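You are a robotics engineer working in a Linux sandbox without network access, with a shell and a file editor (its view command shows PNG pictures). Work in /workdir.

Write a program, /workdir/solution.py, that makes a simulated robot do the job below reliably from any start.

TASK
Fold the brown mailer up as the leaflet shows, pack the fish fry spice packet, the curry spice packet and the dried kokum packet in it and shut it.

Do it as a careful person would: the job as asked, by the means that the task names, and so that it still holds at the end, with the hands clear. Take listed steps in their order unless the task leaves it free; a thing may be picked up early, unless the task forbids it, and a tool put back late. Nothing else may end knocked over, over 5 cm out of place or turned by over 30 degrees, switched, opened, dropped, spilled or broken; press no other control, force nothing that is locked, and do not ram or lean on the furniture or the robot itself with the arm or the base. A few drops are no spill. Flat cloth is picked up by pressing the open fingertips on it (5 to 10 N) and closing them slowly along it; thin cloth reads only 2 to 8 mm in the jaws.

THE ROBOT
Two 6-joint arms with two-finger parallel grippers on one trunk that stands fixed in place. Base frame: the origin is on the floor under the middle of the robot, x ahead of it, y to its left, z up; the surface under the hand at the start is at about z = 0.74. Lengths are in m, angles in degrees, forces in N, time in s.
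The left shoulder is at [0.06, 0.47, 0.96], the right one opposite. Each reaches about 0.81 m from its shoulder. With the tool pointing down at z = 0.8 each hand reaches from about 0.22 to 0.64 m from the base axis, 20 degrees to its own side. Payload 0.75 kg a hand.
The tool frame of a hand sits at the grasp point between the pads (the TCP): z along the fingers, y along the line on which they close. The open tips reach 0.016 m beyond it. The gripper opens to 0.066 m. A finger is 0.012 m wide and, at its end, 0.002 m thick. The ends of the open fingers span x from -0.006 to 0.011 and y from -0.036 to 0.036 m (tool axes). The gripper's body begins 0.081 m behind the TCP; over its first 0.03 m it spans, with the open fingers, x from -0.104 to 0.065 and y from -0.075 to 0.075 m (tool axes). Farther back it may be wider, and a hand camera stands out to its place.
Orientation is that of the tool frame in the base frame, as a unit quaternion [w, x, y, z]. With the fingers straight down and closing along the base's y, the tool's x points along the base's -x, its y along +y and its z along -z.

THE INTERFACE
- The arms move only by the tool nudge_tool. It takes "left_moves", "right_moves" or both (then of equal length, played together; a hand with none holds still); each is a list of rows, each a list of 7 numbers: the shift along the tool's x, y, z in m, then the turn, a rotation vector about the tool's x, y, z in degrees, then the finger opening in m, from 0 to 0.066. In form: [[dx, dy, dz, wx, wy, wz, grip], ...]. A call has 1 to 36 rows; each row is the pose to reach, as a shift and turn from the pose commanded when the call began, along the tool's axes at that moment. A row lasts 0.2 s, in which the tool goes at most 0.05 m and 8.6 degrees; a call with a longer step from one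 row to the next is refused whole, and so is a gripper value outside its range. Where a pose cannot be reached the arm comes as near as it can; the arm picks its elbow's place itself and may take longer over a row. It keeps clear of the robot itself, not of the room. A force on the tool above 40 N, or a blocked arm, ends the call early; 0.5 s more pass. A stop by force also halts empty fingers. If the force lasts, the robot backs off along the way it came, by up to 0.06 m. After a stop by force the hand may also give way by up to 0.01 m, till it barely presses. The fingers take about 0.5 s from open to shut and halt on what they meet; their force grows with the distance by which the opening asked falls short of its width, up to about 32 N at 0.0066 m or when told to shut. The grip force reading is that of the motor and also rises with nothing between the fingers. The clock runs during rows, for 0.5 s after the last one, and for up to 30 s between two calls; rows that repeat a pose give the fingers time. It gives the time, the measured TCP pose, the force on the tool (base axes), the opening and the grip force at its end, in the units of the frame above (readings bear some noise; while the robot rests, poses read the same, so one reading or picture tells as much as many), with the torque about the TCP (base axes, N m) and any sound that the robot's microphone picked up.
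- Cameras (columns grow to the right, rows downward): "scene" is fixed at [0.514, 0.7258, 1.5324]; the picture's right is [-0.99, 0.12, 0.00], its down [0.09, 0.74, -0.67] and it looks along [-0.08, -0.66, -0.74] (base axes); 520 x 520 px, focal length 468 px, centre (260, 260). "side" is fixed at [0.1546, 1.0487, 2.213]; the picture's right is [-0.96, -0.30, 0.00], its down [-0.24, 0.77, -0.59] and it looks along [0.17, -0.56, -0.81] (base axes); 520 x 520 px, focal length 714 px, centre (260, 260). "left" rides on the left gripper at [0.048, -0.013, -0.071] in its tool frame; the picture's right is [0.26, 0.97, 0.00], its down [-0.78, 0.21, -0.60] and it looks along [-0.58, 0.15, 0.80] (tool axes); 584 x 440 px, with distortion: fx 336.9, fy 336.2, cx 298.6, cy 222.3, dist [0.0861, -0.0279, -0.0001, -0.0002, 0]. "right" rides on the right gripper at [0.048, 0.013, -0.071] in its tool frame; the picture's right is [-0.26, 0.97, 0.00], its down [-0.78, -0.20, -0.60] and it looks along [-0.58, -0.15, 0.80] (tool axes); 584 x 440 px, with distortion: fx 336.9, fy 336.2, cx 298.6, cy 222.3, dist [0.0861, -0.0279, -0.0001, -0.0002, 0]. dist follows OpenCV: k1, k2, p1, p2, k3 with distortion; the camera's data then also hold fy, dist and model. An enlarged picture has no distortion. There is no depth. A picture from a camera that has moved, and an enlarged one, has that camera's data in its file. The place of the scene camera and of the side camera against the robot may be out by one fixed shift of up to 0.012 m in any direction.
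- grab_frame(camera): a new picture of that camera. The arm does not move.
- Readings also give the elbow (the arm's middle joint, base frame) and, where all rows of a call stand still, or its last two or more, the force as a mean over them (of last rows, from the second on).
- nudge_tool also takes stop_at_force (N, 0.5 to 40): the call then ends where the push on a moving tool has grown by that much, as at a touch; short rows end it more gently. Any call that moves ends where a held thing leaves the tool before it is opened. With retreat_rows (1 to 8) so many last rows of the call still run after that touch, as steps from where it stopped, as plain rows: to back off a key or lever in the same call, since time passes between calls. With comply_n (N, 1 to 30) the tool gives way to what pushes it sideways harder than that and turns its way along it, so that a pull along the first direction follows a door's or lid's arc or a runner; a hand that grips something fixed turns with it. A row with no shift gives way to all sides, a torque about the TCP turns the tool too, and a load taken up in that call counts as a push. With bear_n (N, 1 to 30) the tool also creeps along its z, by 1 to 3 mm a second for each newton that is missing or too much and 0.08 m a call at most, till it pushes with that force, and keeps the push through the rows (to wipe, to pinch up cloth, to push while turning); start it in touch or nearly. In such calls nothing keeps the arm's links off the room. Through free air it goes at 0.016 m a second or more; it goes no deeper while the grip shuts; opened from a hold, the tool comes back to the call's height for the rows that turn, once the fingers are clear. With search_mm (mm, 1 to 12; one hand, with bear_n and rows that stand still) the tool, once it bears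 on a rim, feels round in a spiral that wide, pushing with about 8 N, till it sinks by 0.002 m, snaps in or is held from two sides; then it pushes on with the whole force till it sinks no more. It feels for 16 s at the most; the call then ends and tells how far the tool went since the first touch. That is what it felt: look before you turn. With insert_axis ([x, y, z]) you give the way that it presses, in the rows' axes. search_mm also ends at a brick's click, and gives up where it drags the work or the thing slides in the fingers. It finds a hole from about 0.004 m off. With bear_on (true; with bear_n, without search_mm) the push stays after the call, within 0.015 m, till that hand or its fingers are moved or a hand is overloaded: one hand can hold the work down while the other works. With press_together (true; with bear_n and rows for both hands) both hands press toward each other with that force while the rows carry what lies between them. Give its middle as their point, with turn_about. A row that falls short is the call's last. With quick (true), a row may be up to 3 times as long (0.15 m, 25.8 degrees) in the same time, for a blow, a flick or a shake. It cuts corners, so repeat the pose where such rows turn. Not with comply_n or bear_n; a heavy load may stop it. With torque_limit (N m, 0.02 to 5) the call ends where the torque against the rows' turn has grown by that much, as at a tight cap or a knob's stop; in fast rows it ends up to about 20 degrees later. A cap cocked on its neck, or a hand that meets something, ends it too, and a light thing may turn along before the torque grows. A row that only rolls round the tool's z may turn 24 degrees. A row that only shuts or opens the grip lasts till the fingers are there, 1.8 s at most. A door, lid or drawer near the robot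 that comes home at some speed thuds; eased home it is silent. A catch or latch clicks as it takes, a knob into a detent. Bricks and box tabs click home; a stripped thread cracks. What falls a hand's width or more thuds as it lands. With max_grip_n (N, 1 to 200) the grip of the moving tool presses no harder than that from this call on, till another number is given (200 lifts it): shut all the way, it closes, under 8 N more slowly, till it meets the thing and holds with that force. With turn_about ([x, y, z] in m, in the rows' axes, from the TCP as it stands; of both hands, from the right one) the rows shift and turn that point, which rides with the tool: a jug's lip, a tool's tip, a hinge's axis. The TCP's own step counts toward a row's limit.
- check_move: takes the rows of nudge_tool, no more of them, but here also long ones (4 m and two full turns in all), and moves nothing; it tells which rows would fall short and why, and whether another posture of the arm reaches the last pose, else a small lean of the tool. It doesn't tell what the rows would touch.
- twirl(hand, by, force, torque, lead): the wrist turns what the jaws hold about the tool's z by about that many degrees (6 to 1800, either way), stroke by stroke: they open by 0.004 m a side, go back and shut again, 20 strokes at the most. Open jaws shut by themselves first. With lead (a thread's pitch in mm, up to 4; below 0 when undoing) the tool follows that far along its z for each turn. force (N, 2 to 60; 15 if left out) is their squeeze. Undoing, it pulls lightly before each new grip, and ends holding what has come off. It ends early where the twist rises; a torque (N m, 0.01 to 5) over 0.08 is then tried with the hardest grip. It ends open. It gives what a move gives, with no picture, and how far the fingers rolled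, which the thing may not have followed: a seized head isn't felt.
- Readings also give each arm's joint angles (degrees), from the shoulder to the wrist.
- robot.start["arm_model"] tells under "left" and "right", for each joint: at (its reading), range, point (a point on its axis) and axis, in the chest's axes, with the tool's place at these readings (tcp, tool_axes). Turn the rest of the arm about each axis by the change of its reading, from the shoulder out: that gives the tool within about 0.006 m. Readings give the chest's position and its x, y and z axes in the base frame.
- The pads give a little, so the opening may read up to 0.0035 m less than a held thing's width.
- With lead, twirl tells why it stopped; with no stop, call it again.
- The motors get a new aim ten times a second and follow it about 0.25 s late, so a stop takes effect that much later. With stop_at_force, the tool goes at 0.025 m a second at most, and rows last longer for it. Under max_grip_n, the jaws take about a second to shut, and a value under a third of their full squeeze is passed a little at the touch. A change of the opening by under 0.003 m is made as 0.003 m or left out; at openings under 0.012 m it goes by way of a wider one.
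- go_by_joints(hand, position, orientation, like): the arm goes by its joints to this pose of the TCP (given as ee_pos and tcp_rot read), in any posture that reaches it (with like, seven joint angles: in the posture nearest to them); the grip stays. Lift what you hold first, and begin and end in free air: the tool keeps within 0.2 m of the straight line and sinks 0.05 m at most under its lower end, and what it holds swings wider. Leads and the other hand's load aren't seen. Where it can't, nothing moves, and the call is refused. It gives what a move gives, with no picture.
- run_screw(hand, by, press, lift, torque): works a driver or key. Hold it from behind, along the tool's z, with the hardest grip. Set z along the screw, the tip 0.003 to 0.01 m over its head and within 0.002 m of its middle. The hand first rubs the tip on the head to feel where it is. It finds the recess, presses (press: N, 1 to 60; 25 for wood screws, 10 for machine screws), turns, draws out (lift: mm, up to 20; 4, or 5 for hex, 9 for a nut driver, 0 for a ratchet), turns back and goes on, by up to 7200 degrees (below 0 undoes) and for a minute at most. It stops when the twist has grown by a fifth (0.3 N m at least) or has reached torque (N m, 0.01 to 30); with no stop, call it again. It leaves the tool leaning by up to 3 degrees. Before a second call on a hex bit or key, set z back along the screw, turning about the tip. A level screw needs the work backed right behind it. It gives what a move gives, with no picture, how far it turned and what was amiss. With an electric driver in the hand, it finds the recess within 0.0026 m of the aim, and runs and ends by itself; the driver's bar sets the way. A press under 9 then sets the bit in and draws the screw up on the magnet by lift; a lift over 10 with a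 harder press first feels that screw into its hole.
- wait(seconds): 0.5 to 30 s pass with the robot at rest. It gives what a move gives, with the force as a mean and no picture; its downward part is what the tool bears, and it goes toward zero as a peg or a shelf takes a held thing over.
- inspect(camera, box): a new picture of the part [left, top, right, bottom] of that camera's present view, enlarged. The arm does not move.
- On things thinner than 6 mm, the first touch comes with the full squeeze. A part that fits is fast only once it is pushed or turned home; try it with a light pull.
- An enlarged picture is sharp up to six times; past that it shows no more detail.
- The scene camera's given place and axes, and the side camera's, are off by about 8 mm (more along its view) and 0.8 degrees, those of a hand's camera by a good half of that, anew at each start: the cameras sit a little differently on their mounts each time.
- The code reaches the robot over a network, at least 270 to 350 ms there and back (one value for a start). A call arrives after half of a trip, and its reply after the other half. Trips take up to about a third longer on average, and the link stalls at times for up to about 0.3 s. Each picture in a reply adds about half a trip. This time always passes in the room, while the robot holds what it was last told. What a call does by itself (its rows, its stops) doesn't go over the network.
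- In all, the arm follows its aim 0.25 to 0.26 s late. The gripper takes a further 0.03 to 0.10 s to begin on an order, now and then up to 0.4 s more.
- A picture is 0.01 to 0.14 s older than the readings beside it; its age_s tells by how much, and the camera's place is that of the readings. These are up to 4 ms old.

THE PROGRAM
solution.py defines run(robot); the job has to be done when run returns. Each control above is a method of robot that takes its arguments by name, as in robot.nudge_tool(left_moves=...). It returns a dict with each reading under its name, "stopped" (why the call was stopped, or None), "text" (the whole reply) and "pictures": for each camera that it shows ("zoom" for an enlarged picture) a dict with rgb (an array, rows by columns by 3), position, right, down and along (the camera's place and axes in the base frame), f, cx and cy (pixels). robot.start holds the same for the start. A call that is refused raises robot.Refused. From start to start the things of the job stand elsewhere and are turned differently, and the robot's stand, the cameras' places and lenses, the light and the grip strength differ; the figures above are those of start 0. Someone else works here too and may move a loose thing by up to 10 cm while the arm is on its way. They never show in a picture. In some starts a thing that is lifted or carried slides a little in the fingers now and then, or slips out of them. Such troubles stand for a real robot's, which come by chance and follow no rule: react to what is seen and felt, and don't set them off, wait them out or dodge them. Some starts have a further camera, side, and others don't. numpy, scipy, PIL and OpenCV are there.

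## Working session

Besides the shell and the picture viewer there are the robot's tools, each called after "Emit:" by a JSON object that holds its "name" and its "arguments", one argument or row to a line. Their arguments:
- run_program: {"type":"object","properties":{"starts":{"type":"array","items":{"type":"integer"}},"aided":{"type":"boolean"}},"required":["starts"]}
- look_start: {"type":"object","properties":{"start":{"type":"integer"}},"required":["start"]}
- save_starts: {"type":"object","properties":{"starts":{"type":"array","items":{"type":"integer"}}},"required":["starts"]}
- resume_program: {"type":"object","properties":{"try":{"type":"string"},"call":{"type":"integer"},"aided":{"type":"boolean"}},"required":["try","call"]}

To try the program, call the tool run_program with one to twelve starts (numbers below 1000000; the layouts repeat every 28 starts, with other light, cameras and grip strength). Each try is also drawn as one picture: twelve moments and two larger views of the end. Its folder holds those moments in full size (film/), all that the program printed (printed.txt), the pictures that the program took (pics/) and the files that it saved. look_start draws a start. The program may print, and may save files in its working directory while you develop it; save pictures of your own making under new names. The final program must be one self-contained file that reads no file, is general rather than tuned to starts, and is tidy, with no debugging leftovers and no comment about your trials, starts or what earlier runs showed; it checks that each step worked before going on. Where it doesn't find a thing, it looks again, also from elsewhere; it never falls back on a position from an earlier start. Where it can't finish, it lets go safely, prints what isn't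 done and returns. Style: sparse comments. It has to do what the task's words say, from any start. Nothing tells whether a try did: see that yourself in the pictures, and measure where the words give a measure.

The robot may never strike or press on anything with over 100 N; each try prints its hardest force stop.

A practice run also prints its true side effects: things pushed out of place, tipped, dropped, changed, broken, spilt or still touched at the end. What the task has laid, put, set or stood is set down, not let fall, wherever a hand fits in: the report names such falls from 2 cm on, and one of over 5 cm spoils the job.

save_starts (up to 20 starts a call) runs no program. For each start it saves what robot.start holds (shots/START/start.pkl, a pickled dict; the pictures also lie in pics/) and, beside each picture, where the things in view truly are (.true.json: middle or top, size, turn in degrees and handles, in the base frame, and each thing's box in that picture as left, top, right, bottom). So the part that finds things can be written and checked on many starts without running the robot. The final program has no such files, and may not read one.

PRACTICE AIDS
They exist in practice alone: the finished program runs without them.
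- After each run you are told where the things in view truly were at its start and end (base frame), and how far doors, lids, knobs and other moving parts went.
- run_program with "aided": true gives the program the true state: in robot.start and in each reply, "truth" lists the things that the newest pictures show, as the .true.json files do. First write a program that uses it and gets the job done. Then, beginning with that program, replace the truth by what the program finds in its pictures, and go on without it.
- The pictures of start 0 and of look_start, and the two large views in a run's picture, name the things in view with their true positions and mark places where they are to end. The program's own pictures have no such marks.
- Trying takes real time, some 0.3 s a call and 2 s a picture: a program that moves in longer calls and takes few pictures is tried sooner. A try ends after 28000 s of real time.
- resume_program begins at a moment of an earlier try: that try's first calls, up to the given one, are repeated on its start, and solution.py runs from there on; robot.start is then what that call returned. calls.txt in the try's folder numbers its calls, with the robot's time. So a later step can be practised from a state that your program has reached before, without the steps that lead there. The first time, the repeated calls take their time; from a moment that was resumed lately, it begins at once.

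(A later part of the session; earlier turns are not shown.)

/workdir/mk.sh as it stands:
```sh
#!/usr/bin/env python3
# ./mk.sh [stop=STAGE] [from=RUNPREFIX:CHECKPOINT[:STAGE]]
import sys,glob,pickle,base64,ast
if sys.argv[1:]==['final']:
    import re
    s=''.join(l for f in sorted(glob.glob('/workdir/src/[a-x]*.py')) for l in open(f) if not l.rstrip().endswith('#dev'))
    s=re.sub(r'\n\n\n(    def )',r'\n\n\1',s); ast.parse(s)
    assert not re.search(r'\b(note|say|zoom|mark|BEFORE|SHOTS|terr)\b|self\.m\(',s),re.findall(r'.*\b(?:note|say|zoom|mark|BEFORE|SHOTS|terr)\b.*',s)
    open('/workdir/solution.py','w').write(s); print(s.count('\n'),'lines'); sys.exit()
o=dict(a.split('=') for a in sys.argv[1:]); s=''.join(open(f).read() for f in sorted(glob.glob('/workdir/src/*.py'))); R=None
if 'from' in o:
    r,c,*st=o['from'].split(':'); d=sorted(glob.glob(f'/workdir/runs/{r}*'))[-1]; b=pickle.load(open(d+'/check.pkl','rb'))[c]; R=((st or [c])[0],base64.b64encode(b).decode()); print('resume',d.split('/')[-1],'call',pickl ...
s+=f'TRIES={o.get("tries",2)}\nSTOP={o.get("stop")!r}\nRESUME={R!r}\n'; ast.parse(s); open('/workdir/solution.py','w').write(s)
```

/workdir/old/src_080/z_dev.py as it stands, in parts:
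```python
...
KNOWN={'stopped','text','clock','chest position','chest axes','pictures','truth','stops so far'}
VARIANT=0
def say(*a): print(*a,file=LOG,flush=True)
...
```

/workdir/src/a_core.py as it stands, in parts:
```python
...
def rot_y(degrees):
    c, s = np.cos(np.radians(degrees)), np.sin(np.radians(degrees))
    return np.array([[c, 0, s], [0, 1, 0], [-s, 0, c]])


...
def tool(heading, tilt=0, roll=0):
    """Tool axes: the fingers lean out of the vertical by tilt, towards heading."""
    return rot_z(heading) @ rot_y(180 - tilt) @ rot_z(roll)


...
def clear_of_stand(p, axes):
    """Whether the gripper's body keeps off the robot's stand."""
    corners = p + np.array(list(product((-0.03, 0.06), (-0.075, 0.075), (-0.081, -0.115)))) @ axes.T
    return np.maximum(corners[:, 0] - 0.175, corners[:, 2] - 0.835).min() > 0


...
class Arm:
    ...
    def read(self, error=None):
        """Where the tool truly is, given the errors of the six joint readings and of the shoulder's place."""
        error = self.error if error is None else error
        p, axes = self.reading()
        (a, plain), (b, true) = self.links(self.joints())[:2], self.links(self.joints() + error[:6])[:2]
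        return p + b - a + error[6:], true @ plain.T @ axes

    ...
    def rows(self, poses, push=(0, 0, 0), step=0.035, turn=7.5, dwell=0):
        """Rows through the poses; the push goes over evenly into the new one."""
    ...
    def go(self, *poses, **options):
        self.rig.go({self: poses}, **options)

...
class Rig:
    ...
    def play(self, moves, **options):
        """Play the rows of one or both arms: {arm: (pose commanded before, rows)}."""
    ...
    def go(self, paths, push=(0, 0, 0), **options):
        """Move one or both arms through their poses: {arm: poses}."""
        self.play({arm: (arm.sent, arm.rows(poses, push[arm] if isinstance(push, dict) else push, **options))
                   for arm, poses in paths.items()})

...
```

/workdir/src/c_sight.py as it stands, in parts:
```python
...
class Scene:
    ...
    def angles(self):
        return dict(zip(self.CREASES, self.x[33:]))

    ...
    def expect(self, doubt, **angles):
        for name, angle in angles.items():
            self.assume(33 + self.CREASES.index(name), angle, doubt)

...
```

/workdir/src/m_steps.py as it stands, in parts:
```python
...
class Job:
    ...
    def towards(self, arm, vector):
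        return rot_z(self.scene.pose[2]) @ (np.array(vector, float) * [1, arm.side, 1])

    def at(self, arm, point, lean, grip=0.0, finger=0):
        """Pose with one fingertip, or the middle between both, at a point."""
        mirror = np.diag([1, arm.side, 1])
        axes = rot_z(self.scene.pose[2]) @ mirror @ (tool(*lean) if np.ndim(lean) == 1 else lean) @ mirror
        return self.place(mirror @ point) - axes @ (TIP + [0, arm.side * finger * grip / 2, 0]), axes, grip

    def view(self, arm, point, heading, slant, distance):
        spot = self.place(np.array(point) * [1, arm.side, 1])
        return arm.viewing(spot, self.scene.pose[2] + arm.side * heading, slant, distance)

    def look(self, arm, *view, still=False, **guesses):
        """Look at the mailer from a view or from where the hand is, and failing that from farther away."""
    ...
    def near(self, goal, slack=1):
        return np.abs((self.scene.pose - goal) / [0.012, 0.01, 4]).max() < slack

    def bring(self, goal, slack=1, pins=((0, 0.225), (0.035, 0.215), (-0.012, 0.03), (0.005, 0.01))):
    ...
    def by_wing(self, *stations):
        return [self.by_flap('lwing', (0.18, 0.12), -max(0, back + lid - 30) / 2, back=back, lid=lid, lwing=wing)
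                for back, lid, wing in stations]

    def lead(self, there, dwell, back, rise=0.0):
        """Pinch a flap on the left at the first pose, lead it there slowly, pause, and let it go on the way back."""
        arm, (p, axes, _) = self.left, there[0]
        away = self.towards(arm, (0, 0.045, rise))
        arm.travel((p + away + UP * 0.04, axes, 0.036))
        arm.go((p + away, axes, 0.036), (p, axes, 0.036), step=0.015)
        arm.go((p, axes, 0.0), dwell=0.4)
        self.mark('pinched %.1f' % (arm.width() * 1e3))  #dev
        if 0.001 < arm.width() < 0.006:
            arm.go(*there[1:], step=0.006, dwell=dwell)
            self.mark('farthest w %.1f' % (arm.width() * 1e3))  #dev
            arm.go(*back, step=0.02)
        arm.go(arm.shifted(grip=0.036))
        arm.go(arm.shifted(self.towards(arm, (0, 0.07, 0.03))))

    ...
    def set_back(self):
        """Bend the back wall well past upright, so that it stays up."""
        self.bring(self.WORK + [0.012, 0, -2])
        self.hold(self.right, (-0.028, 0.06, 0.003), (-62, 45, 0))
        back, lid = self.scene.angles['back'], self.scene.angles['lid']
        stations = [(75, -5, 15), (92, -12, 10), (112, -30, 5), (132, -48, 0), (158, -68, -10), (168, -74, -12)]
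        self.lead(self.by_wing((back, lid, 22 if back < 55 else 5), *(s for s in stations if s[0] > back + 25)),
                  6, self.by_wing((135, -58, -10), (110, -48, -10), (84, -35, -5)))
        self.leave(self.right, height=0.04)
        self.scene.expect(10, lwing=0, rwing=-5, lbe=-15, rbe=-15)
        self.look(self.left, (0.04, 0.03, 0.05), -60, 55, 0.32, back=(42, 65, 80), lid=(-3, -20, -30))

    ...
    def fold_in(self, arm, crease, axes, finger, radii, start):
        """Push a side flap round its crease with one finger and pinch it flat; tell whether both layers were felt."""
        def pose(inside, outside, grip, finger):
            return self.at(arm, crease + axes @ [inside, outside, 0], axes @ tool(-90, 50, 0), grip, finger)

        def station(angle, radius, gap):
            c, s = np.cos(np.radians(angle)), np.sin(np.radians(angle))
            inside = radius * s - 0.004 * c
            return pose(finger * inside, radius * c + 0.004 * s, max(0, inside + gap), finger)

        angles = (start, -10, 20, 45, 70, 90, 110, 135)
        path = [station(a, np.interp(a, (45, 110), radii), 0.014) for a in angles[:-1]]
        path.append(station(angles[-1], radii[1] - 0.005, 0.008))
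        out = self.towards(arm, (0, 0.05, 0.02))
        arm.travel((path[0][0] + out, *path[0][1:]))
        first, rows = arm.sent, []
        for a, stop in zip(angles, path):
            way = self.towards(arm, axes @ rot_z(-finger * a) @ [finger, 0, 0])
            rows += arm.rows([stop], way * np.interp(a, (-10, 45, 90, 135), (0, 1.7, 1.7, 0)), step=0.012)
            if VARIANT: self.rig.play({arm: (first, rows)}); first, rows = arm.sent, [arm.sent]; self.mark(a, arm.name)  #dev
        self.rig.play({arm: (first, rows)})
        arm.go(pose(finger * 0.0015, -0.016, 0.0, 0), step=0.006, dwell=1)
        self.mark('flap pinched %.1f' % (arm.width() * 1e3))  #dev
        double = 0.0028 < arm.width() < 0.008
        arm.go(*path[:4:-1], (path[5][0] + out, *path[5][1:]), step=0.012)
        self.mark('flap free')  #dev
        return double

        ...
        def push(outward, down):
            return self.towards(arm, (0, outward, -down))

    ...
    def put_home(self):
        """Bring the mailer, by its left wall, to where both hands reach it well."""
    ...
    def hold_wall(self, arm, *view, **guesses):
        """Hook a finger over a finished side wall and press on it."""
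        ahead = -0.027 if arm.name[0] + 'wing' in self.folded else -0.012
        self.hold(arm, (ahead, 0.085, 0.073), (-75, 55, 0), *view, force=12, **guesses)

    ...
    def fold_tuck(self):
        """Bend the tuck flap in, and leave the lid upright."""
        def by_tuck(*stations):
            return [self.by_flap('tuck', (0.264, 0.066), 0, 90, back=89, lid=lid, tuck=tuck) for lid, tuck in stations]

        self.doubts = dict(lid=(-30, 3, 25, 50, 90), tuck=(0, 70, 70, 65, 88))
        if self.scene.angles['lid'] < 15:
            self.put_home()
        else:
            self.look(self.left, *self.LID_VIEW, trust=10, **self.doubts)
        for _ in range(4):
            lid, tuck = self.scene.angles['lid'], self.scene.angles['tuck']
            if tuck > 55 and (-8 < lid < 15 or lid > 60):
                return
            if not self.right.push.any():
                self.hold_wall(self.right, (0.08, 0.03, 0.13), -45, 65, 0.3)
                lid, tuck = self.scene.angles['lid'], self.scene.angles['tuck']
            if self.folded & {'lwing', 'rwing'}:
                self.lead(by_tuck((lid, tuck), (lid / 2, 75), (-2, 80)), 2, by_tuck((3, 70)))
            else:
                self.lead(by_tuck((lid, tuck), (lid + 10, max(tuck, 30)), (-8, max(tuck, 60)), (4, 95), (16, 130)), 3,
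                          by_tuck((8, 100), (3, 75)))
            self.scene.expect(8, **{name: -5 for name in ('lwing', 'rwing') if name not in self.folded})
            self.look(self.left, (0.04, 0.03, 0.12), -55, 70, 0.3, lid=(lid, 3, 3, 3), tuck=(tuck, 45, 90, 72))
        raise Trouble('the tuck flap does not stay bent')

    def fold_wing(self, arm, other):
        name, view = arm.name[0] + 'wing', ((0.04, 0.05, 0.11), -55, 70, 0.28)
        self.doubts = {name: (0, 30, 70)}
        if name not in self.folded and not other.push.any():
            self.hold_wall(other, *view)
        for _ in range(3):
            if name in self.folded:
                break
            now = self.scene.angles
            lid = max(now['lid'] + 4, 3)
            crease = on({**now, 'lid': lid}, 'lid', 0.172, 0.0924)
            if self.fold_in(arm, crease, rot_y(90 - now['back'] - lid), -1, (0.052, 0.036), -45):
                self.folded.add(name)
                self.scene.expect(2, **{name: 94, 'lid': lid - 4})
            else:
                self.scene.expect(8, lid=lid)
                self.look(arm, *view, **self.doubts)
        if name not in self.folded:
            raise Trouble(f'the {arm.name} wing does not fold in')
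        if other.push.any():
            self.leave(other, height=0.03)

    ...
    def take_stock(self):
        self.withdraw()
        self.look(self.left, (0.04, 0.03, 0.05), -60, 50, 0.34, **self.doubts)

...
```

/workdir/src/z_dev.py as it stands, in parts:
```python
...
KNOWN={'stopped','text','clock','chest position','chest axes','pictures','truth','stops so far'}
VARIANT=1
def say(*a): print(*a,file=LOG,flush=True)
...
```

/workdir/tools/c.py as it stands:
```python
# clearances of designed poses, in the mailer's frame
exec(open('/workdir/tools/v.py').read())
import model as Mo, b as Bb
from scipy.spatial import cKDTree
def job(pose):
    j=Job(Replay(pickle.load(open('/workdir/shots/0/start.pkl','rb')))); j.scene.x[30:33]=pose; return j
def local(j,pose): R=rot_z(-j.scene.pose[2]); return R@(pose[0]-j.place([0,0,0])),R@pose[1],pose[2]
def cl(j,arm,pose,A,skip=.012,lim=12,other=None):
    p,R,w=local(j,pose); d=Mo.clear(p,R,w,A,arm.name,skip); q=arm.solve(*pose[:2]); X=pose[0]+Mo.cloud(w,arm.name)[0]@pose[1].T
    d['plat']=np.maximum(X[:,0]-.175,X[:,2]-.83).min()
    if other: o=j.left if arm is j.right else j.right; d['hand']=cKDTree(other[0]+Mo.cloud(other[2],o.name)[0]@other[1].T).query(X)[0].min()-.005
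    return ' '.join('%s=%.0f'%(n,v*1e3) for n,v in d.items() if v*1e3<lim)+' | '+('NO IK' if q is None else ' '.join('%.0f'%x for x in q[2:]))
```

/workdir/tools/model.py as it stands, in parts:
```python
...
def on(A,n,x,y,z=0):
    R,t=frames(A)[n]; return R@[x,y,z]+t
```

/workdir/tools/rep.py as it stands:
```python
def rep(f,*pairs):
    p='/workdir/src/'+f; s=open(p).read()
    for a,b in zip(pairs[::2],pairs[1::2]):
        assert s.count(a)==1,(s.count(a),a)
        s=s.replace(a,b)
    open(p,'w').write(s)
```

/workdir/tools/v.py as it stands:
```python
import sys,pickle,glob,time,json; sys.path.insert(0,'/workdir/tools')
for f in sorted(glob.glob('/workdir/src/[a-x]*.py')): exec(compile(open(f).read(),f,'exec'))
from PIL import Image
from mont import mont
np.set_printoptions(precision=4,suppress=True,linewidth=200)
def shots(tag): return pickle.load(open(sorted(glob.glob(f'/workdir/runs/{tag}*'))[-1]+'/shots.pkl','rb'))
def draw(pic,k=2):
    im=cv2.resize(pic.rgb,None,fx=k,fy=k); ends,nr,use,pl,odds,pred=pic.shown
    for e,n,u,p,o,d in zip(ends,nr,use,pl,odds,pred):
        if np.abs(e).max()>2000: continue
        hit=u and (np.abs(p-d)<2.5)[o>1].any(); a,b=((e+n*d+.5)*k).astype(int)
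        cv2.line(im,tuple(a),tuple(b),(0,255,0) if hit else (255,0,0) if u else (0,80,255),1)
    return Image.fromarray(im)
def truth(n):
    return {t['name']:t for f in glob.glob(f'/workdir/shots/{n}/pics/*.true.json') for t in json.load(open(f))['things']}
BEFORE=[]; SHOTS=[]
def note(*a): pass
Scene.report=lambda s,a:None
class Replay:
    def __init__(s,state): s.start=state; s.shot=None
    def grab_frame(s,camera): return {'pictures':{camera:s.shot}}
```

```bash
cd /workdir && cat src/c_sight.py src/d_packets.py
```

```text
# ---------------------------------------------------------------- fitting shapes to pictures

class Picture:
    """A camera picture as brightness and warmth of colour, with the dark robot masked out."""

    def __init__(self, shot):
        self.rgb = shot['rgb']
        self.place = np.array(shot['position'], float)
        self.axes = np.column_stack([shot['right'], shot['down'], shot['along']])
        self.focal = np.array([shot['f'], shot.get('fy', shot['f'])])
        self.centre = np.array([shot['cx'], shot['cy']]) - 0.5
        self.bend = shot.get('dist', (0, 0))[:2]
        self.logs = np.log(cv2.GaussianBlur(self.rgb.astype(np.float32), (0, 0), 0.7) + 4)
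        self.light = self.logs.mean(2)
        self.warm = self.logs[..., 0] - self.logs[..., 2]
        tint = np.maximum(0, cv2.GaussianBlur(self.warm, (0, 0), 2) - np.percentile(self.warm, 20) - 0.05)
        dark = (self.light + 3 * tint < np.percentile(self.light, 75) - 0.9).astype(np.uint8)
        dark = cv2.morphologyEx(dark, cv2.MORPH_OPEN, np.ones((7, 7)))
        self.free = 1 - cv2.dilate(dark, np.ones((9, 9))).astype(np.float32)

    def pixels(self, points):
        """Where points given in the camera's axes appear."""
        flat = points[..., :2] / np.maximum(points[..., 2:], 1e-3)
        square = np.minimum((flat ** 2).sum(-1, keepdims=True), 1.5)
        return flat * (1 + self.bend[0] * square + self.bend[1] * square ** 2) * self.focal + self.centre

    def hide(self, points):
        """Mask out a solid whose corners are given in the camera's axes."""
        hull = cv2.convexHull(self.pixels(points).round().astype(np.int32))
        cv2.fillConvexPoly(self.free, hull, 0)
        cv2.polylines(self.free, [hull], True, 0, 7)

    def sample(self, layer, pixels):
        flat = pixels.reshape(len(pixels), -1, 2).astype(np.float32)
        values = cv2.remap(layer, flat[..., 0], flat[..., 1], cv2.INTER_LINEAR)
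        return values.reshape(pixels.shape[:-1] + layer.shape[2:])

    def across(self, ends, normals, offsets, *layers):
        """Mean profiles of the layers across line pieces."""
        line = ends[:, :1] + (ends[:, 1:] - ends[:, :1]) * np.linspace(0, 1, 9)[:, None]
        grid = line[:, :, None] + (offsets[..., None] * normals[:, None])[:, None]
        return [self.sample(layer, grid).mean(1) for layer in layers]


def drop(profiles, width):
    """Height of a downward step at each place of the profiles."""
    return -2.5 * width * gaussian_filter1d(profiles, width, axis=1, order=1)


def dip(profiles, width):
    return 2.8 * width ** 2 * gaussian_filter1d(profiles, width, axis=1, order=2)


def peaks(scores, offsets, count=5):
    """Offsets and heights of each profile's highest peaks."""
    before, here, after = scores[:, :-2], scores[:, 1:-1], scores[:, 2:]
    heights = np.where((here > before) & (here >= after) & (before > 0) & (after > 0), here, 0)
    places = offsets[:, 1:-1] + (offsets[:, 1:2] - offsets[:, :1]) * (before - after) / np.minimum(
        2 * (before - 2 * here + after), -1e-6)
    best = np.argsort(-heights, 1)[:, :count]
    return np.take_along_axis(places, best, 1), np.take_along_axis(heights, best, 1)


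def associate(slopes, places, odds, noise, mean, cov, beam=60):
    """Kalman filter over the pieces that follows the likeliest choices among their peaks."""
    means, covs, scores = mean[None], cov[None], np.zeros(1)
    for i in np.argsort(-odds.max(1) ** 2 / (odds.sum(1) + 1)):
        gains = covs @ slopes[i]
        spread = (gains @ slopes[i] + noise[i] ** 2)[:, None]
        errors = places[i] - (means @ slopes[i])[:, None]
        options = np.log(odds[i] + 1e-9) - errors ** 2 / (2 * spread) - np.log(2 * np.pi * spread) / 2
        options = np.column_stack([options, np.full(len(means), MISSED)])
        settled = spread < 4 * noise[i] ** 2
        options[settled & (options < options.max(1, keepdims=True))] = -np.inf
        options += scores[:, None]
        best = np.argsort(-options.ravel())[:beam]
        parent, choice = np.divmod(best[options.ravel()[best] > options.max() - 25], options.shape[1])
        step = gains[parent] / spread[parent] * (choice < odds.shape[1])[:, None]
        means = means[parent] + step * errors[parent, choice % odds.shape[1]][:, None]
        covs = covs[parent] - step[:, :, None] * gains[parent][:, None]
        scores = options[parent, choice]
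    return means[0], covs[0], scores[0]


MISSED = -0.7


def fit(picture, shape, mean, cov, limit=60, rounds=3):
    """Improve an estimate so that the shape's lines lie on those of the picture.

    shape(x) picks line pieces and returns a function that gives their ends in the camera's axes,
    a point on the inner side of each, and a function that rates profiles across them.
    """
    x, result = mean, (mean, cov, 0.0)
    for turn in range(rounds):
        ends_at, inner, rate = shape(x)
        points = ends_at(x)
        ends = picture.pixels(points)
        middle, run = ends.mean(1), ends[:, 1] - ends[:, 0]
        length = np.linalg.norm(run, axis=1)
        normals = run[:, ::-1] * [1, -1] / (length[:, None] + 1e-9)
        normals *= np.where(((picture.pixels(inner) - middle) * normals).sum(1) > 0, -1, 1)[:, None]
        slopes = np.column_stack([((picture.pixels(ends_at(x + 1e-5 * e)).mean(1) - middle) * normals).sum(1) / 1e-5
                                  for e in np.eye(len(x))])
        doubt = np.sqrt(((slopes @ cov) * slopes).sum(1))
        reach = np.clip(3 * doubt, 5, limit) if turn < rounds - 1 else np.full(len(doubt), 5)
        spacing = np.clip(0.0008 * picture.focal[0] / np.maximum(points[:, :, 2].mean(1), 0.02), 1, 2.5)
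        offsets = spacing[:, None] * np.arange(-reach.max() - 6, reach.max() + 7)
        scores, worth, noise = rate(ends, normals, offsets)
        scores = scores * (np.abs(offsets) < (reach + 3 * spacing)[:, None])
        places, heights = peaks(scores, offsets)
        odds = worth[:, None] * np.minimum(heights, 1.3) ** 2 * np.minimum(length / 15, 1)[:, None]
        use = (points[:, :, 2].min(1) > 0.03) & (length > 4) & (odds.max(1) > 0.5)
        if not use.any():
            break
        step, after, score = associate(slopes[use], places[use], odds[use], (noise * spacing)[use], mean - x, cov)
        picture.shown = ends, normals, use, places, odds, slopes @ step  #dev
        x = x + step
        result = x, after, score
    return result


def cut_lines():
    """Short pieces of the blank's edges and creases: panel, both ends, outward direction, is a crease."""
    pieces = []
    for index, (name, (_, _, _, outline)) in enumerate(PANELS.items()):
        corners = np.array(outline)
        hinges = [(np.array(point), np.array(axis)) for other, (parent, point, axis, _) in PANELS.items()
                  if parent and name in (other, parent)]
        for a, b in zip(corners, np.roll(corners, -1, 0)):
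            length = np.linalg.norm(b - a)
            way = (b - a) / length
            out = way[::-1] * [1, -1]
            out *= np.sign(out @ (a - corners.mean(0)))
            crease = [i for i, (point, axis) in enumerate(hinges) if abs(axis @ out) < 1e-6 and abs((a - point) @ out) < 1e-3]
            if length < 0.018 or crease and (name == 'base' or crease[0] > 0):
                continue
            cuts = np.linspace(0.003, length - 0.003, max(1, round(length / 0.024)) + 1)
            pieces += [(index, [a + way * s, a + way * t], out, bool(crease)) for s, t in zip(cuts, cuts[1:])]
    base = list(PANELS).index('base')
    pieces += [(base, [(-0.009, y), (0.009, y)], (0, np.sign(y)), True) for y in (SLOT, -SLOT)]
    panel, ends, out, crease = map(np.array, zip(*pieces))
    return panel, np.pad(ends, ((0, 0), (0, 0), (0, 1))), np.pad(out, ((0, 0), (0, 1))), crease


SLOT = 0.0972
LINES = cut_lines()


def depths(rays, axes, shifts):
    """How far along the rays, in their own lengths, each panel is met."""
    result = np.full((len(PANELS), len(rays)), np.inf)
    for i, (_, _, _, outline) in enumerate(PANELS.values()):
        t = (shifts[i] @ axes[i][:, 2]) / (rays @ axes[i][:, 2] + 1e-12)
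        local = ((rays * t[:, None] - shifts[i]) @ axes[i])[:, None, :2] - outline
        sides = np.roll(outline, -1, 0) - np.array(outline)
        turns = np.sign(sides[:, 0] * local[..., 1] - sides[:, 1] * local[..., 0])
        inside = (np.abs(turns.sum(1)) == len(outline)) & (t > 0)
        result[i, inside] = t[inside]
    return result


def mailer_shape(picture, placed, angles):
    """The mailer's visible lines; placed(x) gives each panel's axes and shift in the camera's axes."""
    def shape(x):
        panel, ends, out, crease = LINES
        bend = np.clip(np.r_[0, angles(x)][panel], -100, 100) * crease
        axes, shifts = placed(x)
        middle = np.einsum('nij,nj->ni', axes[panel], ends.mean(1)) + shifts[panel]
        outward = np.einsum('nij,nj->ni', axes[panel], out)
        facing = -np.sign((axes[panel][:, :, 2] * middle).sum(1))
        distance = np.linalg.norm(middle, axis=1)
        seen = depths(middle, axes, shifts).min(0) > 1 - 0.005 / distance
        backed = np.isfinite(depths(middle + outward * 0.004, axes, shifts).min(0))
        slant = -(outward * middle).sum(1) / distance * ~crease
        mitre = UP - out * np.tan(np.radians(bend / 2))[:, None]
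        pick = np.r_[np.flatnonzero(seen), np.flatnonzero(seen & (slant > 0.25))]
        cut = np.arange(len(pick)) >= seen.sum()
        side = np.where((slant[pick] > 0) & ~cut, -1, 1) * facing[pick]
        ends = ends[pick] + (side[:, None] * HALF * mitre[pick])[:, None]
        panel, crease, backed, bent = panel[pick], crease[pick], backed[pick], np.abs(bend[pick]) > 20
        raised = (middle[pick] - shifts[0]) @ axes[0][:, 2] > 0.004

        def ends_at(y):
            axes, shifts = placed(y)
            return np.einsum('nij,nkj->nki', axes[panel], ends) + shifts[panel][:, None]

        def rate(pixels, normals, offsets):
            light, warm, free = picture.across(pixels, normals, offsets, picture.light, picture.warm, picture.free)
            outline = (1.5 * drop(warm, 1.6) - 0.5 * drop(warm, 4.5)) / 0.18
            line = dip(light, 1.8) / np.where(crease, 0.06, 0.15)[:, None]
            step = drop(light, 1.2) / 0.2
            outline = np.maximum(outline, step / 4 * raised[:, None])
            scores = np.select([kind[:, None] for kind in (cut, crease & bent, crease, backed)],
                               [0.6 * step, 0.5 * line + 1.5 * np.abs(step), line, np.maximum(line, np.abs(step))], outline)
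            scores = scores * (minimum_filter1d(free, 5, axis=1) > 0.8)
            return scores, np.where(crease | backed | cut, 15, 40), np.where(backed & ~crease, 1.3, 0.9)

        return ends_at, (middle - outward * 0.004)[pick], rate
    return shape


def finger_edge(side, front, outer, back):
    """Point on one of an open finger's four long edges, so far back from its tip, in the tool's axes."""
    return [0.0075 + 0.215 * back if front else -0.002 - 0.346 * back,
            side * (0.0357 + 0.4 * back if outer else 0.033 + 0.092 * back), 0.016 - back]


def finger_shape(picture, seen):
    """The outline of the open fingers; seen(x, points) takes points from the tool's axes to the camera's."""
    ends = []
    for side in (1, -1):
        ends += [[finger_edge(side, edge, edge, back + step) for step in (0.001, 0.008)]
                 for edge in (True, False) for back in (0, 0.008, 0.016, 0.024)]
        ends += [[(x + step, side * 0.033, 0.016) for step in (0, 0.0038)] for x in (-0.001, 0.0028)]
    ends = np.array(ends)
    back = 0.02 - ends[:, :, 2].mean(1)
    inner = np.column_stack([np.full(len(ends), 0.003), np.sign(ends[:, 0, 1]) * (0.034 + 0.2 * back), 0.016 - back])

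    def rate(pixels, normals, offsets):
        light, = picture.across(pixels, normals, offsets, picture.light)
        within = ((pixels > 3) & (pixels < np.array(picture.light.shape[::-1]) - 4)).all((1, 2))
        return -drop(light, 1.0) / 0.7 * within[:, None], np.full(len(light), 60), np.full(len(light), 0.8)

    return lambda x: (lambda y: seen(y, ends), seen(x, inner), rate)


def covered(picture, axes, shifts):
    """Warmth of the unmasked pixels within the outline of panels that are given in the camera's axes."""
    mask = np.zeros(picture.free.shape, np.uint8)
    for (_, _, _, outline), turn, shift in zip(PANELS.values(), axes, shifts):
        cv2.fillConvexPoly(mask, picture.pixels(outline @ turn[:, :2].T + shift).round().astype(np.int32), 1)
    return picture.warm[(mask * picture.free > 0.5) & (picture.light > np.percentile(picture.light, 75) - 0.6)]


def find_mailer(picture, place, axes, angles, guess, shift, turn):
    """The place and turn near a guess at which the mailer's outline best matches a picture."""
    panel, ends, out, crease = LINES
    pick = ~crease | (np.abs(np.r_[0, list(angles.values())][panel]) > 20)
    turns, shifts = (np.array(a)[panel[pick]] for a in zip(*frames(angles).values()))
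    layers = np.dstack([cv2.GaussianBlur(picture.warm, (0, 0), 2), picture.free])

    def rate(pose, xs, width):
        spots = np.array([(pose[0] + x, pose[1] + y, TABLE) for x in xs for y in xs]) - place
        inner, outer = (picture.sample(layers, picture.pixels(
            (spots @ axes)[:, None] + (np.einsum('nij,nj->ni', turns, (ends.mean(1) + d * out)[pick]) + shifts)
            @ rot_z(pose[2]).T @ axes)) for d in (-width, width))
        scores = (np.clip(inner[..., 0] - outer[..., 0], -0.2, 0.2) * inner[..., 1] * outer[..., 1]).sum(1)
        return scores.max(), (*(spots[scores.argmax()] + place)[:2], pose[2])

    def best(pose, shift, turn, width):
        return sorted((rate((*pose[:2], pose[2] + yaw), np.arange(-shift, shift + 1e-6, width), width)
                       for yaw in np.arange(-turn, turn + 1, 400 * width)), reverse=True)

    return np.array(max(best(pose, 0.012, 4, 0.004)[0] for _, pose in best(guess, shift, turn, 0.012)[:4])[1])


class Scene:
    """One joint estimate of the arms' and cameras' errors, the mailer's place and its creases' angles."""

    CREASES = list(PANELS)[1:]
    ARM = [0.4, 0.4, 0.5, 2.5, 2.5, 2.5] + [0.0025] * 3 + [0.005] * 3 + [0.005] * 3
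    JITTER = [0.0008] * 3 + [0.003] * 3
    POSE = slice(30, 33)

    def __init__(self, rig):
        self.rig = rig
        self.cov = np.diag(self.ARM * 2 + [1, 1, 90] + [0.2] * len(self.CREASES)) ** 2
        self.x = np.zeros(len(self.cov))
        self.mounted, self.level, self.locked = set(), {}, set()

    @property
    def pose(self):
        return self.x[self.POSE].copy()

    @property
    def angles(self):
        return dict(zip(self.CREASES, self.x[33:]))

    def assume(self, index, value, doubt):
        self.x[index] = value
        self.cov[index] = self.cov[:, index] = 0
        self.cov[index, index] = doubt ** 2

    def expect(self, doubt, **angles):
        for name, angle in angles.items():
            self.assume(33 + self.CREASES.index(name), angle, doubt)

    def lock(self, **angles):
        self.expect(0.7, **angles)
        self.locked.update(angles)

    def expect_pose(self, pose=None, shift=0.006, turn=2.5):
        for i, (value, doubt) in enumerate(zip(self.pose if pose is None else pose, (shift, shift, turn))):
            self.assume(30 + i, value, doubt)

    def camera(self, arm, picture):
        """Functions of the estimate: the camera's place and axes in the tool's frame and in the room."""
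        p, axes = arm.reading()
        place, turned = axes.T @ (picture.place - p), axes.T @ picture.axes
        first = 0 if arm.side > 0 else 15

        def on_tool(x):
            return place + x[first + 9:first + 12], rot(x[first + 12:first + 15]) @ turned

        def in_room(x):
            (p, axes), (c, view) = arm.read(x[first:first + 9]), on_tool(x)
            jitter = np.r_[x[len(self.x):], np.zeros(6)]
            return p + axes @ c + jitter[:3], rot(jitter[3:6]) @ axes @ view

        return on_tool, in_room

    def snap(self, arm):
        """Take a picture with the fingers open; the first ones also show how the camera sits on the hand."""
        picture = Picture(self.rig.robot.grab_frame(camera=arm.name)['pictures'][arm.name])
        on_tool, in_room = self.camera(arm, picture)

        def seen(x, points):
            place, axes = on_tool(x)
            return (points - place) @ axes

        if arm not in self.mounted:
            x, cov, score = fit(picture, finger_shape(picture, seen), self.x, self.cov)
            note(f'fingers {score:.0f}')  #dev
            if score > 25:
                self.x, self.cov = x, cov
                self.mounted.add(arm)
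        for side in (1, -1):
            picture.hide(seen(self.x, np.array([finger_edge(side, front, outer, back) for front in (True, False)
                                                for outer in (True, False) for back in (0, 0.055)])))
        self.latest = picture, in_room
        return self.latest

    def packet(self, name, height):
        """Fit a packet to the latest picture."""
        picture, in_room = self.latest
        return find_packet(picture, *in_room(self.x), name, height)

    def loosen(self):
        """Allow for the mailer having shifted and its raised panels having settled."""
        raised = [name not in self.locked and on(self.angles, name, *np.mean(PANELS[name][3], 0))[2] > 0.004
                  for name in self.CREASES]
        self.cov += np.diag(np.r_[np.zeros(30), 0.003, 0.003, 1, 3 * np.array(raised)]) ** 2

    def look(self, arm, shift=0.11, turn=28, trust=0, **guesses):
        """Fit the mailer to a new picture from this hand, and tell whether it was made out.

        It may have gone by shift and turn. Guesses give for some creases a row of angles to start from;
        the last of them is the likeliest, and is favoured by trust.
        """
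        picture, in_room = self.snap(arm)
        n, fits, before = len(self.x), [], (self.x, self.cov)

        def placed(x):
            place, axes = in_room(x)
            yaw, origin = rot_z(x[32]), np.array([x[30], x[31], TABLE])
            turns, shifts = map(np.array, zip(*frames(dict(zip(self.CREASES, x[33:]))).values()))
            return axes.T @ yaw @ turns, (shifts @ yaw.T + origin - place) @ axes

        BEFORE.append(dict(x=self.x.copy(), cov=self.cov.copy(), shot=len(SHOTS) - 1, guesses=dict(guesses, shift=shift, turn=turn), level=dict(self.level)))  #dev
        starts = [dict(zip(guesses, angles)) for angles in zip(*guesses.values())] or [{}]
        spot = find_mailer(picture, *in_room(self.x), {**self.angles, **starts[-1]}, self.pose, shift, turn)
        far = np.abs((spot - self.pose) / [0.005, 0.005, 2.5]).max() > 1
        for moved, angles in product((False, True) if far else (False,), starts):
            self.x, self.cov = (a.copy() for a in before)
            self.expect(9, **angles)
            if moved:
                self.expect_pose(spot, 0.02, 3)
            x, cov, score = fit(picture, mailer_shape(picture, placed, lambda x: x[33:n]), np.r_[self.x, np.zeros(6)],
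                                block_diag(self.cov, np.diag(self.JITTER) ** 2), 25 if moved else 60)
            warmth = covered(picture, *placed(x))
            card = np.clip((warmth - self.level.get(arm.name, -np.inf)) / 0.05, -1, 1).sum() / 400
            odds = card * (arm.name in self.level) - 12 * moved + trust * (angles is starts[-1])
            fits.append((score + odds, score, x[:n], cov[:n, :n], warmth))
            fits[-1] += (getattr(picture, 'shown', None), moved)  #dev
        _, score, x, cov, warmth = max(fits, key=lambda result: result[0])[:5]
        self.scores = ['%s%.0f' % ('m' * f[-1], f[0] - max(fits, key=lambda result: result[0])[0] + score) for f in fits]  #dev
        self.picture, self.score, picture.shown, self.card = picture, score, *max(fits, key=lambda result: result[0])[5:]  #dev
        found = score >= 24
        self.x, self.cov = (x, cov) if found else before
        if found:
            self.level[arm.name] = np.percentile(warmth, 35) - 0.085
            self.rig.left.error, self.rig.right.error = x[:9], x[15:24]
        self.report(arm)  #dev
        return found


# ---------------------------------------------------------------- the packets

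PACKETS = {'fish fry': (1.15, 0.1), 'curry': (0.15, 1.6), 'dried kokum': (0.45, -0.6)}
PACKET = np.array([0.1, 0.056, 0.016])
CORNERS = np.array([(x, y, z) for x in (-0.5, 0.5) for y in (-0.5, 0.5) for z in (-0.5, 0.5)]) * PACKET


def packet_outlines(picture, name, strength):
    """Outline pixels of the largest patches that have a packet's colour."""
    chroma = -np.diff(picture.logs, axis=2)
    chroma -= np.median(chroma[picture.free > 0.5], 0)
    colour = np.array(PACKETS[name])
    along, aside = (chroma @ way / (colour @ colour) for way in (colour, colour[::-1] * [1, -1]))
    bright = picture.logs.max(2) > np.percentile(picture.light, 75) - 1.6
    mask = ((along > strength) & (np.abs(aside) < 0.4 * along) & bright).astype(np.uint8)
    mask = cv2.medianBlur(mask, 3)
    _, labels = cv2.connectedComponents(cv2.dilate(mask, np.ones((7, 7))))
    sizes = np.bincount(labels[mask > 0], minlength=1)
    for label in np.argsort(-sizes)[:3]:
        if sizes[label] > 150:
            hull = cv2.convexHull(cv2.findNonZero(mask * (labels == label)))
            filled = cv2.fillConvexPoly(np.zeros_like(mask), hull, 1)
            yield cv2.findContours(filled, cv2.RETR_EXTERNAL, cv2.CHAIN_APPROX_NONE)[0][0][:, 0].astype(float)


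def find_packet(picture, place, axes, name, height):
    """A flat-lying packet's (x, y, z, yaw) and the share of its outline that fits."""
    best = None, 0
    for outline in (*packet_outlines(picture, name, 0.45), *packet_outlines(picture, name, 0.22)):
        flat = first = (outline - picture.centre) / picture.focal
        for _ in range(3):
            flat = flat + first - (picture.pixels(np.c_[flat, np.ones(len(flat))]) - picture.centre) / picture.focal
        rays = np.c_[flat, np.ones(len(flat))] @ axes.T
        if rays[:, 2].max() > -0.2:
            continue
        ground = place + rays * ((height - place[2]) / rays[:, 2:])
        middle, sides, yaw = cv2.minAreaRect(ground[:, :2].astype(np.float32))
        if not (0.035 < max(sides) < 0.16 and 0.1 < middle[0] < 0.85 and abs(middle[1]) < 0.7):
            continue

        def misses(x):
            corners = picture.pixels((x[:3] + CORNERS @ rot_z(x[3]).T - place) @ axes)
            hull = corners[cv2.convexHull(corners.astype(np.float32), returnPoints=False)[:, 0]]
            edges = np.roll(hull, -1, 0) - hull
            lengths = np.linalg.norm(edges, axis=1)
            normals = edges[:, ::-1] * [1, -1] / lengths[:, None]
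            return ((outline[:, None] - hull) * normals).sum(2).max(1) + 1, np.abs(edges).max(1).sum()

        for turn in (yaw, yaw + 90):
            x = least_squares(lambda x: np.r_[misses(x)[0], np.full(30, (x[2] - height) / 0.01)], [*middle, height, turn],
                              x_scale=[0.001, 0.001, 0.002, 1], loss='cauchy', f_scale=1.5, max_nfev=30).x
            errors, perimeter = misses(x)
            share = (np.abs(errors) < 2.5).sum() / perimeter
            if share > best[1]:
                best = x, share
    return best
```

```bash
cd /workdir && cat > /tmp/t1.py <<'E'
exec(open('/workdir/tools/c.py').read())
A=dict(front=90,back=90,lid=4,tuck=75,lwing=95,rwing=0)
for s in 'lr': A.update({s+'fe':90,s+'be':90,s+'out':90,s+'top':90,s+'in':90})
for pose in ((0.33,0.11,2),(0.31,0.095,-3),(0.35,0.125,8)):
  j=job(pose); print(pose)
  arm=j.right
  crease=on(A,'lid',0.172,0.0924); axes=rot_y(90-90-8)
  def P(inside,outside,grip,finger): return j.at(arm,crease+axes@[inside,outside,0],axes@tool(-90,50,0),grip,finger)
  others=[P(-0.036,0.004,0.05,-1),P(-0.0015,-0.016,0,0),j.view(arm,(0.04,0.05,0.11),-55,70,0.28)]
  for hd,tl in ((-60,50),(-50,50),(-45,45),(-40,40),(-30,35),(-45,35),(-55,40)):
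    for y in (0.02,-0.01):
      x=-0.0515+0.011*np.cos(np.radians(hd))
      p=j.at(j.left,(x,y,0.071),(hd,tl,0))
      print(' ',hd,tl,y,cl(j,j.left,p,A,lim=25),'||',[re.findall(r'hand=-?\d+',cl(j,j.left,p,A,lim=60,other=o)) for o in others], clear_of_stand(*p[:2]))
E
python3 /tmp/t1.py
```

```text
(0.33, 0.11, 2)
  -60 50 0.02 front=-1 tuck=23 ltop=22 lin=23 lwing=19 plat=15 | NO IK || [[], [], []] False
  -60 50 -0.01 front=-1 tuck=17 lwing=-0 plat=16 | NO IK || [[], [], []] False
  -50 50 0.02 front=-0 ltop=24 lin=24 plat=4 | 143 -158 30 170 || [[], [], []] False
  -50 50 -0.01 front=-0 lwing=11 plat=5 | 137 -151 27 165 || [[], [], []] False
  -45 45 0.02 front=-0 tuck=24 plat=8 | 139 -138 22 155 || [[], [], []] True
  -45 45 -0.01 front=-0 tuck=22 lwing=15 plat=8 | 133 -128 21 148 || [[], [], []] True
  -40 40 0.02 front=1 tuck=19 plat=11 | 135 -109 18 132 || [[], [], []] True
  -40 40 -0.01 front=1 tuck=18 lwing=20 plat=11 | 129 -98 19 122 || [[], [], []] True
  -30 35 0.02 front=2 tuck=15 plat=17 | 130 -73 22 106 || [[], [], []] True
  -30 35 -0.01 front=2 tuck=15 plat=17 | 123 -66 24 100 || [[], [], []] True
  -45 35 0.02 front=2 tuck=13 lwing=24 plat=17 | 133 -89 11 105 || [[], [], []] True
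  -45 35 -0.01 front=2 tuck=3 lwing=15 plat=17 | 127 -75 13 93 || [[], [], []] True
  -55 40 0.02 front=1 tuck=16 lwing=19 plat=18 | 138 -161 11 165 || [[], [], []] True
  -55 40 -0.01 front=1 tuck=1 lwing=6 plat=18 | 132 -145 9 151 || [[], [], []] True
(0.31, 0.095, -3)
  -60 50 0.02 front=-1 tuck=23 ltop=22 lin=23 lwing=19 plat=6 | NO IK || [[], [], []] False
  -60 50 -0.01 front=-1 tuck=17 lwing=-0 plat=5 | NO IK || [[], [], []] False
  -50 50 0.02 front=-0 ltop=24 lin=24 plat=-2 | NO IK || [[], [], []] False
  -50 50 -0.01 front=-0 lwing=11 plat=-3 | 138 -156 27 167 || [[], [], []] False
  -45 45 0.02 front=-0 tuck=24 plat=-1 | 140 -144 22 159 || [[], [], []] True
  -45 45 -0.01 front=-0 tuck=22 lwing=15 plat=-1 | 134 -134 20 151 || [[], [], []] True
  -40 40 0.02 front=1 tuck=19 plat=8 | 136 -114 17 134 || [[], [], []] True
  -40 40 -0.01 front=1 tuck=18 lwing=20 plat=8 | 130 -102 17 124 || [[], [], []] True
  -30 35 0.02 front=2 tuck=15 plat=17 | 130 -75 21 105 || [[], [], []] True
  -30 35 -0.01 front=2 tuck=15 plat=17 | 124 -68 23 99 || [[], [], []] True
  -45 35 0.02 front=2 tuck=13 lwing=24 plat=17 | 134 -92 9 105 || [[], [], []] True
  -45 35 -0.01 front=2 tuck=3 lwing=15 plat=17 | 128 -76 11 92 || [[], [], []] True
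  -55 40 0.02 front=1 tuck=16 lwing=19 plat=10 | NO IK || [[], [], []] True
  -55 40 -0.01 front=1 tuck=1 lwing=6 plat=8 | 132 -155 9 160 || [[], [], []] True
(0.35, 0.125, 8)
  -60 50 0.02 front=-1 tuck=23 ltop=22 lin=23 lwing=19 plat=24 | NO IK || [[], [], []] False
  -60 50 -0.01 front=-1 tuck=17 lwing=-0 | NO IK || [[], [], []] True
  -50 50 0.02 front=-0 ltop=24 lin=24 plat=13 | 142 -150 30 166 || [[], [], []] False
  -50 50 -0.01 front=-0 lwing=11 plat=18 | 136 -143 28 161 || [[], [], []] False
  -45 45 0.02 front=-0 tuck=24 plat=14 | 138 -129 23 151 || [[], [], []] True
  -45 45 -0.01 front=-0 tuck=22 lwing=15 plat=17 | 132 -121 22 143 || [[], [], []] True
  -40 40 0.02 front=1 tuck=19 plat=18 | 134 -102 20 128 || [[], [], []] True
  -40 40 -0.01 front=1 tuck=18 lwing=20 plat=21 | 128 -93 21 120 || [[], [], []] True
  -30 35 0.02 front=2 tuck=15 plat=23 | 128 -70 25 106 || [[], [], []] True
  -30 35 -0.01 front=2 tuck=15 | 122 -64 26 100 || [[], [], []] True
  -45 35 0.02 front=2 tuck=13 lwing=24 | 132 -84 13 103 || [[], [], []] True
  -45 35 -0.01 front=2 tuck=3 lwing=15 | 126 -73 15 93 || [[], [], []] True
  -55 40 0.02 front=1 tuck=16 lwing=19 plat=25 | 137 -146 12 154 || [[], [], []] True
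  -55 40 -0.01 front=1 tuck=1 lwing=6 | 131 -130 11 140 || [[], [], []] True
```

```bash
cd /workdir && cat tools/backs.py; python3 tools/backs.py 079 080 | cut -c1-250; for d in runs/079* runs/080*; do echo -n "${d#runs/} "; grep -B1 'farthest' $d/log.txt | grep -E 'back=1[3-5]' | grep -v '##' | sed -E 's/ \| .*(back=[0-9]+).*(lid=[-0-9]+).*/ \1 \2/' | cut -d' ' -f3- | tr '\n' ';'; echo; done
```

```text
import sys,glob,re
for pre in sys.argv[1:]:
  for d in sorted(glob.glob('/workdir/runs/'+pre+'*')):
    t=open(d+'/notes.txt').read()
    def g(pat,txt=t,k='back'):
        return [ (re.search(k+r'=(-?\d+)',l) or [0,'?'])[1] for l in txt.splitlines() if re.search(pat,l)]
    a=t.split('>> right_ears')[0]
    far=[l for l in a.splitlines() if 'farthest' in l and re.search(r'back=1\d\d',l)]
    if not far or 'rolled' not in a: continue
    print(d[-11:],'far',re.search(r'back=(\d+)',far[-1])[1],far[-1].split('|')[1].split('back')[0],'front',g('front held',a),'pinched',g('front pinched',a)[:1],g('front pinched',a)[:1] and [l for l in a.splitlines() if 'front pinched' in l][0].split('|')[1][:15],'ear',g('flap free',a)[-1:],'roll',g('rolled',a)[:1],'press',g('pressed up',a)[:6])
/079_start0 far 150  394 244 -1 -3/0  front ['77'] pinched ['75']  388 234 0 -5/0 ear ['82'] roll ['82'] press ['82', '82']
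079_start13 far 148  395 239 -1 -1/0  front ['78'] pinched ['75']  410 234 0 -9/0 ear ['81'] roll ['81'] press ['81', '88']
079_start17 far 151  394 241 -1 -2/0  front ['79', '77'] pinched ['75']  397 238 0 -6/0 ear ['83'] roll ['82'] press ['82', '87']
079_start18 far 151  390 245 -1 -1/0  front ['79'] pinched ['77']  396 242 0 -6/0 ear ['83'] roll ['82'] press ['82']
079_start21 far 151  398 242 -1 -2/0  front ['78'] pinched ['76']  403 232 0 -5/0 ear ['83'] roll ['82'] press ['82', '88']
079_start22 far 151  388 243 -1 -2/0  front ['78'] pinched ['76']  384 242 0 -5/0 ear ['83'] roll ['83'] press ['83', '87']
079_start23 far 151  394 244 -1 -3/0  front ['78'] pinched ['76']  384 238 0 -5/1 ear ['83'] roll ['82'] press ['82']
079_start24 far 150  390 248 -1 -4/0  front ['78'] pinched ['76']  400 239 0 -11/ ear ['83'] roll ['82'] press ['82']
079_start26 far 150  394 241 -1 -1/0  front ['78'] pinched ['76']  402 236 0 -5/0 ear ['83'] roll ['82'] press ['82', '88']
079_start27 far 151  390 244 -1 0/0  front ['78'] pinched ['76']  401 235 0 -8/0 ear ['84'] roll ['83'] press ['83', '87']
/079_start5 far 150  389 241 -1 -3/0  front ['78'] pinched ['77']  399 234 0 -9/0 ear ['83'] roll ['82'] press ['83', '88']
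/079_start7 far 151  386 239 -1 -2/0  front ['78'] pinched ['76']  395 235 0 -7/0 ear ['83'] roll ['82'] press ['87']
080_start17 far 150  390 239 -1 0/0  front ['78'] pinched ['76']  397 231 0 -6/1 ear ['83'] roll ['81'] press ['81']
/080_start2 far 150  384 234 -1 -1/0  front ['79'] pinched ['77']  397 227 0 -8/0 ear ['83'] roll ['82'] press ['82']
080_start21 far 151  400 241 -1 -1/0  front ['78'] pinched ['77']  403 236 0 -5/0 ear ['83'] roll ['83'] press ['83', '88']
080_start22 far 151  382 239 -1 0/0  front ['78'] pinched ['77']  389 232 0 -4/0 ear ['83'] roll ['82'] press ['82', '82']
080_start23 far 151  395 244 -1 -5/0  front ['78'] pinched ['77']  385 237 0 -6/0 ear ['83'] roll ['83'] press ['83', '87']
080_start25 far 150  393 236 -1 -3/0  front ['78'] pinched ['76']  405 227 0 -10/ ear ['82'] roll ['81'] press ['81', '81']
080_start26 far 150  392 240 -1 -1/0  front ['78'] pinched ['77']  396 234 0 -5/0 ear ['83'] roll ['82'] press ['82', '87']
080_start27 far 151  392 244 -1 3/0  front ['78'] pinched ['76']  401 231 0 -3/0 ear ['83'] roll ['82'] press ['83', '86']
/080_start6 far 146  400 250 -1 -4/0  front ['78', '76'] pinched ['73']  398 240 0 -5/0 ear ['80'] roll ['79'] press ['79', '80', '80', '80', '79', '79']
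079_start0 l [404 375 841] [-1  2 18] F [-7  6 24] w2.9  back=150 lid=-62;
079_start13 l [397 371 839] [ 2  1 16] F [-4  5 19] w2.8  back=148 lid=-58;
079_start17 l [395 373 840] [ 2  0 17] F [-4  3 22] w3.0  back=151 lid=-61;
079_start18 l [396 373 840] [ 2  4 17] F [-5  7 26] w2.9  back=151 lid=-62;
079_start21 l [401 371 840] [ 1  1 16] F [-6  3 22] w2.7  back=151 lid=-61;
079_start22 l [396 373 840] [ 2  1 17] F [-5  4 23] w3.1  back=151 lid=-61;
079_start23 l [403 374 840] [ 3  1 17] F [-4  5 23] w2.9  back=151 lid=-61;
079_start24 l [403 379 839] [ 0  2 16] F [-5  5 23] w3.0  back=150 lid=-61;
079_start26 l [397 372 840] [ 1  1 17] F [-5  5 23] w2.7  back=150 lid=-61;
079_start27 l [395 370 840] [ 2  3 17] F [-5  7 26] w2.9  back=151 lid=-61;
079_start5 l [395 376 840] [ 0  3 17] F [-7  6 26] w3.0  back=150 lid=-61;
079_start7 l [394 373 841] [ 3  2 18] F [-4  4 24] w2.9  back=151 lid=-61;
080_start13 
080_start17 l [388 371 839] [ 2  1 16] F [-3  3 19] w2.9  back=150 lid=-61;
080_start2 l [393 366 840] [ 0  1 17] F [-6  6 26] w3.2  back=150 lid=-63;
080_start21 l [402 370 840] [ 2  2 17] F [-6  6 22] w2.7  back=151 lid=-60;
080_start22 l [383 369 841] [ 5  1 18] F [-3  3 25] w2.8  back=151 lid=-62;
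080_start23 l [405 375 841] [ 4  1 18] F [-4  5 24] w2.9  back=151 lid=-61;
080_start25 l [404 373 841] [-1  1 18] F [-7  5 25] w3.4  back=150 lid=-63;
080_start26 l [396 371 840] [ 2  1 17] F [-4  5 23] w2.7  back=150 lid=-61;
080_start27 l [389 368 839] [ 1  3 16] F [-6  8 24] w2.9  back=151 lid=-61;
080_start6 l [407 377 842] [ 3  1 19] F [-3  3 19] w2.6  back=146 lid=-54;
```

```bash
cd /workdir && cp -r src old/src_083 && python3 - <<'E'
exec(open('/workdir/tools/rep.py').read())
rep('z_dev.py','VARIANT=1','VARIANT=0')
rep('m_steps.py',"""            if VARIANT: self.rig.play({arm: (first, rows)}); first, rows = arm.sent, [arm.sent]; self.mark(a, arm.name)  #dev
""","")
rep('m_steps.py',"""        return np.abs((self.scene.pose - goal) / [0.012, 0.01, 4]).max() < slack
""","""        \"\"\"Whether the mailer is near goal; away from the right arm it may be off by less.\"\"\"
        off = (self.scene.pose - goal) / [0.012, 0.01, 4]
        return max(*np.abs(off), off @ [0.7, 1.3, 0]) < slack
""")
rep('m_steps.py',"def lead(self, there, dwell, back, rise=0.0):","def lead(self, there, dwell, back, rise=0.0, push=(0, 0, 0)):")
rep('m_steps.py',"""            arm.go(*there[1:], step=0.006, dwell=dwell)
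""","""            start, rows = arm.sent, arm.rows(there[1:], step=0.006)
            self.rig.play({arm: (start, rows + arm.rows(there[-1:], self.towards(arm, push), dwell=dwell))})
""")
rep('m_steps.py',"""                  6, self.by_wing((135, -58, -10), (110, -48, -10), (84, -35, -5)))""",
"""                  6, self.by_wing((135, -58, -10), (110, -48, -10), (84, -35, -5)), push=(2, 0, -5))""")
rep('m_steps.py',"""        if name not in self.folded and not other.push.any():
            self.hold_wall(other, *view)
        for _ in range(3):
            if name in self.folded:
                break
            now = self.scene.angles
""","""        for _ in range(3):
            if name in self.folded:
                break
            if not other.push.any():
                self.hold_wall(other, *view)
            other.go(other.aim, push=self.towards(other, (0, -3, -20)))
            now = self.scene.angles
""")
rep('m_steps.py',"""                self.scene.expect(8, lid=lid)
                self.look(arm, *view, **self.doubts)
""","""                self.scene.expect(8, lid=lid)
                self.take_stock()
""")
rep('m_steps.py',"""        if self.scene.angles['lid'] < 15:
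            self.put_home()
""","""        winged = self.folded & {'lwing', 'rwing'}
        if self.scene.angles['lid'] < 15 and not winged:
            self.put_home()
""")
rep('m_steps.py',"""            if self.folded & {'lwing', 'rwing'}:
""","""            if winged:
""")
E
./mk.sh from=080_start25:left_wing; grep -n "LID_VIEW" src/m_steps.py
```

```text
resume 080_start25 call 317
10:    LID_VIEW = (-0.02, 0.005, 0.065), -60, 65, 0.31
723:            self.look(self.left, *self.LID_VIEW, trust=10, **self.doubts)
811:        self.look(arm, *self.LID_VIEW, trust=15, lid=(25, 50, 75, 90), tuck=(72, 60, 95, 90))
```

```bash
cd /workdir && python3 - <<'E'
exec(open('/workdir/tools/rep.py').read())
rep('m_steps.py',"""        if self.scene.angles['lid'] < 15 and not winged:
            self.put_home()
        else:
            self.look(self.left, *self.LID_VIEW, trust=10, **self.doubts)
""","""        if self.scene.angles['lid'] > 15:
            self.look(self.left, *self.LID_VIEW, trust=10, **self.doubts)
        elif not winged:
            self.put_home()
""")
E
./mk.sh from=080_start25:left_wing
```

```text
resume 080_start25 call 317
```

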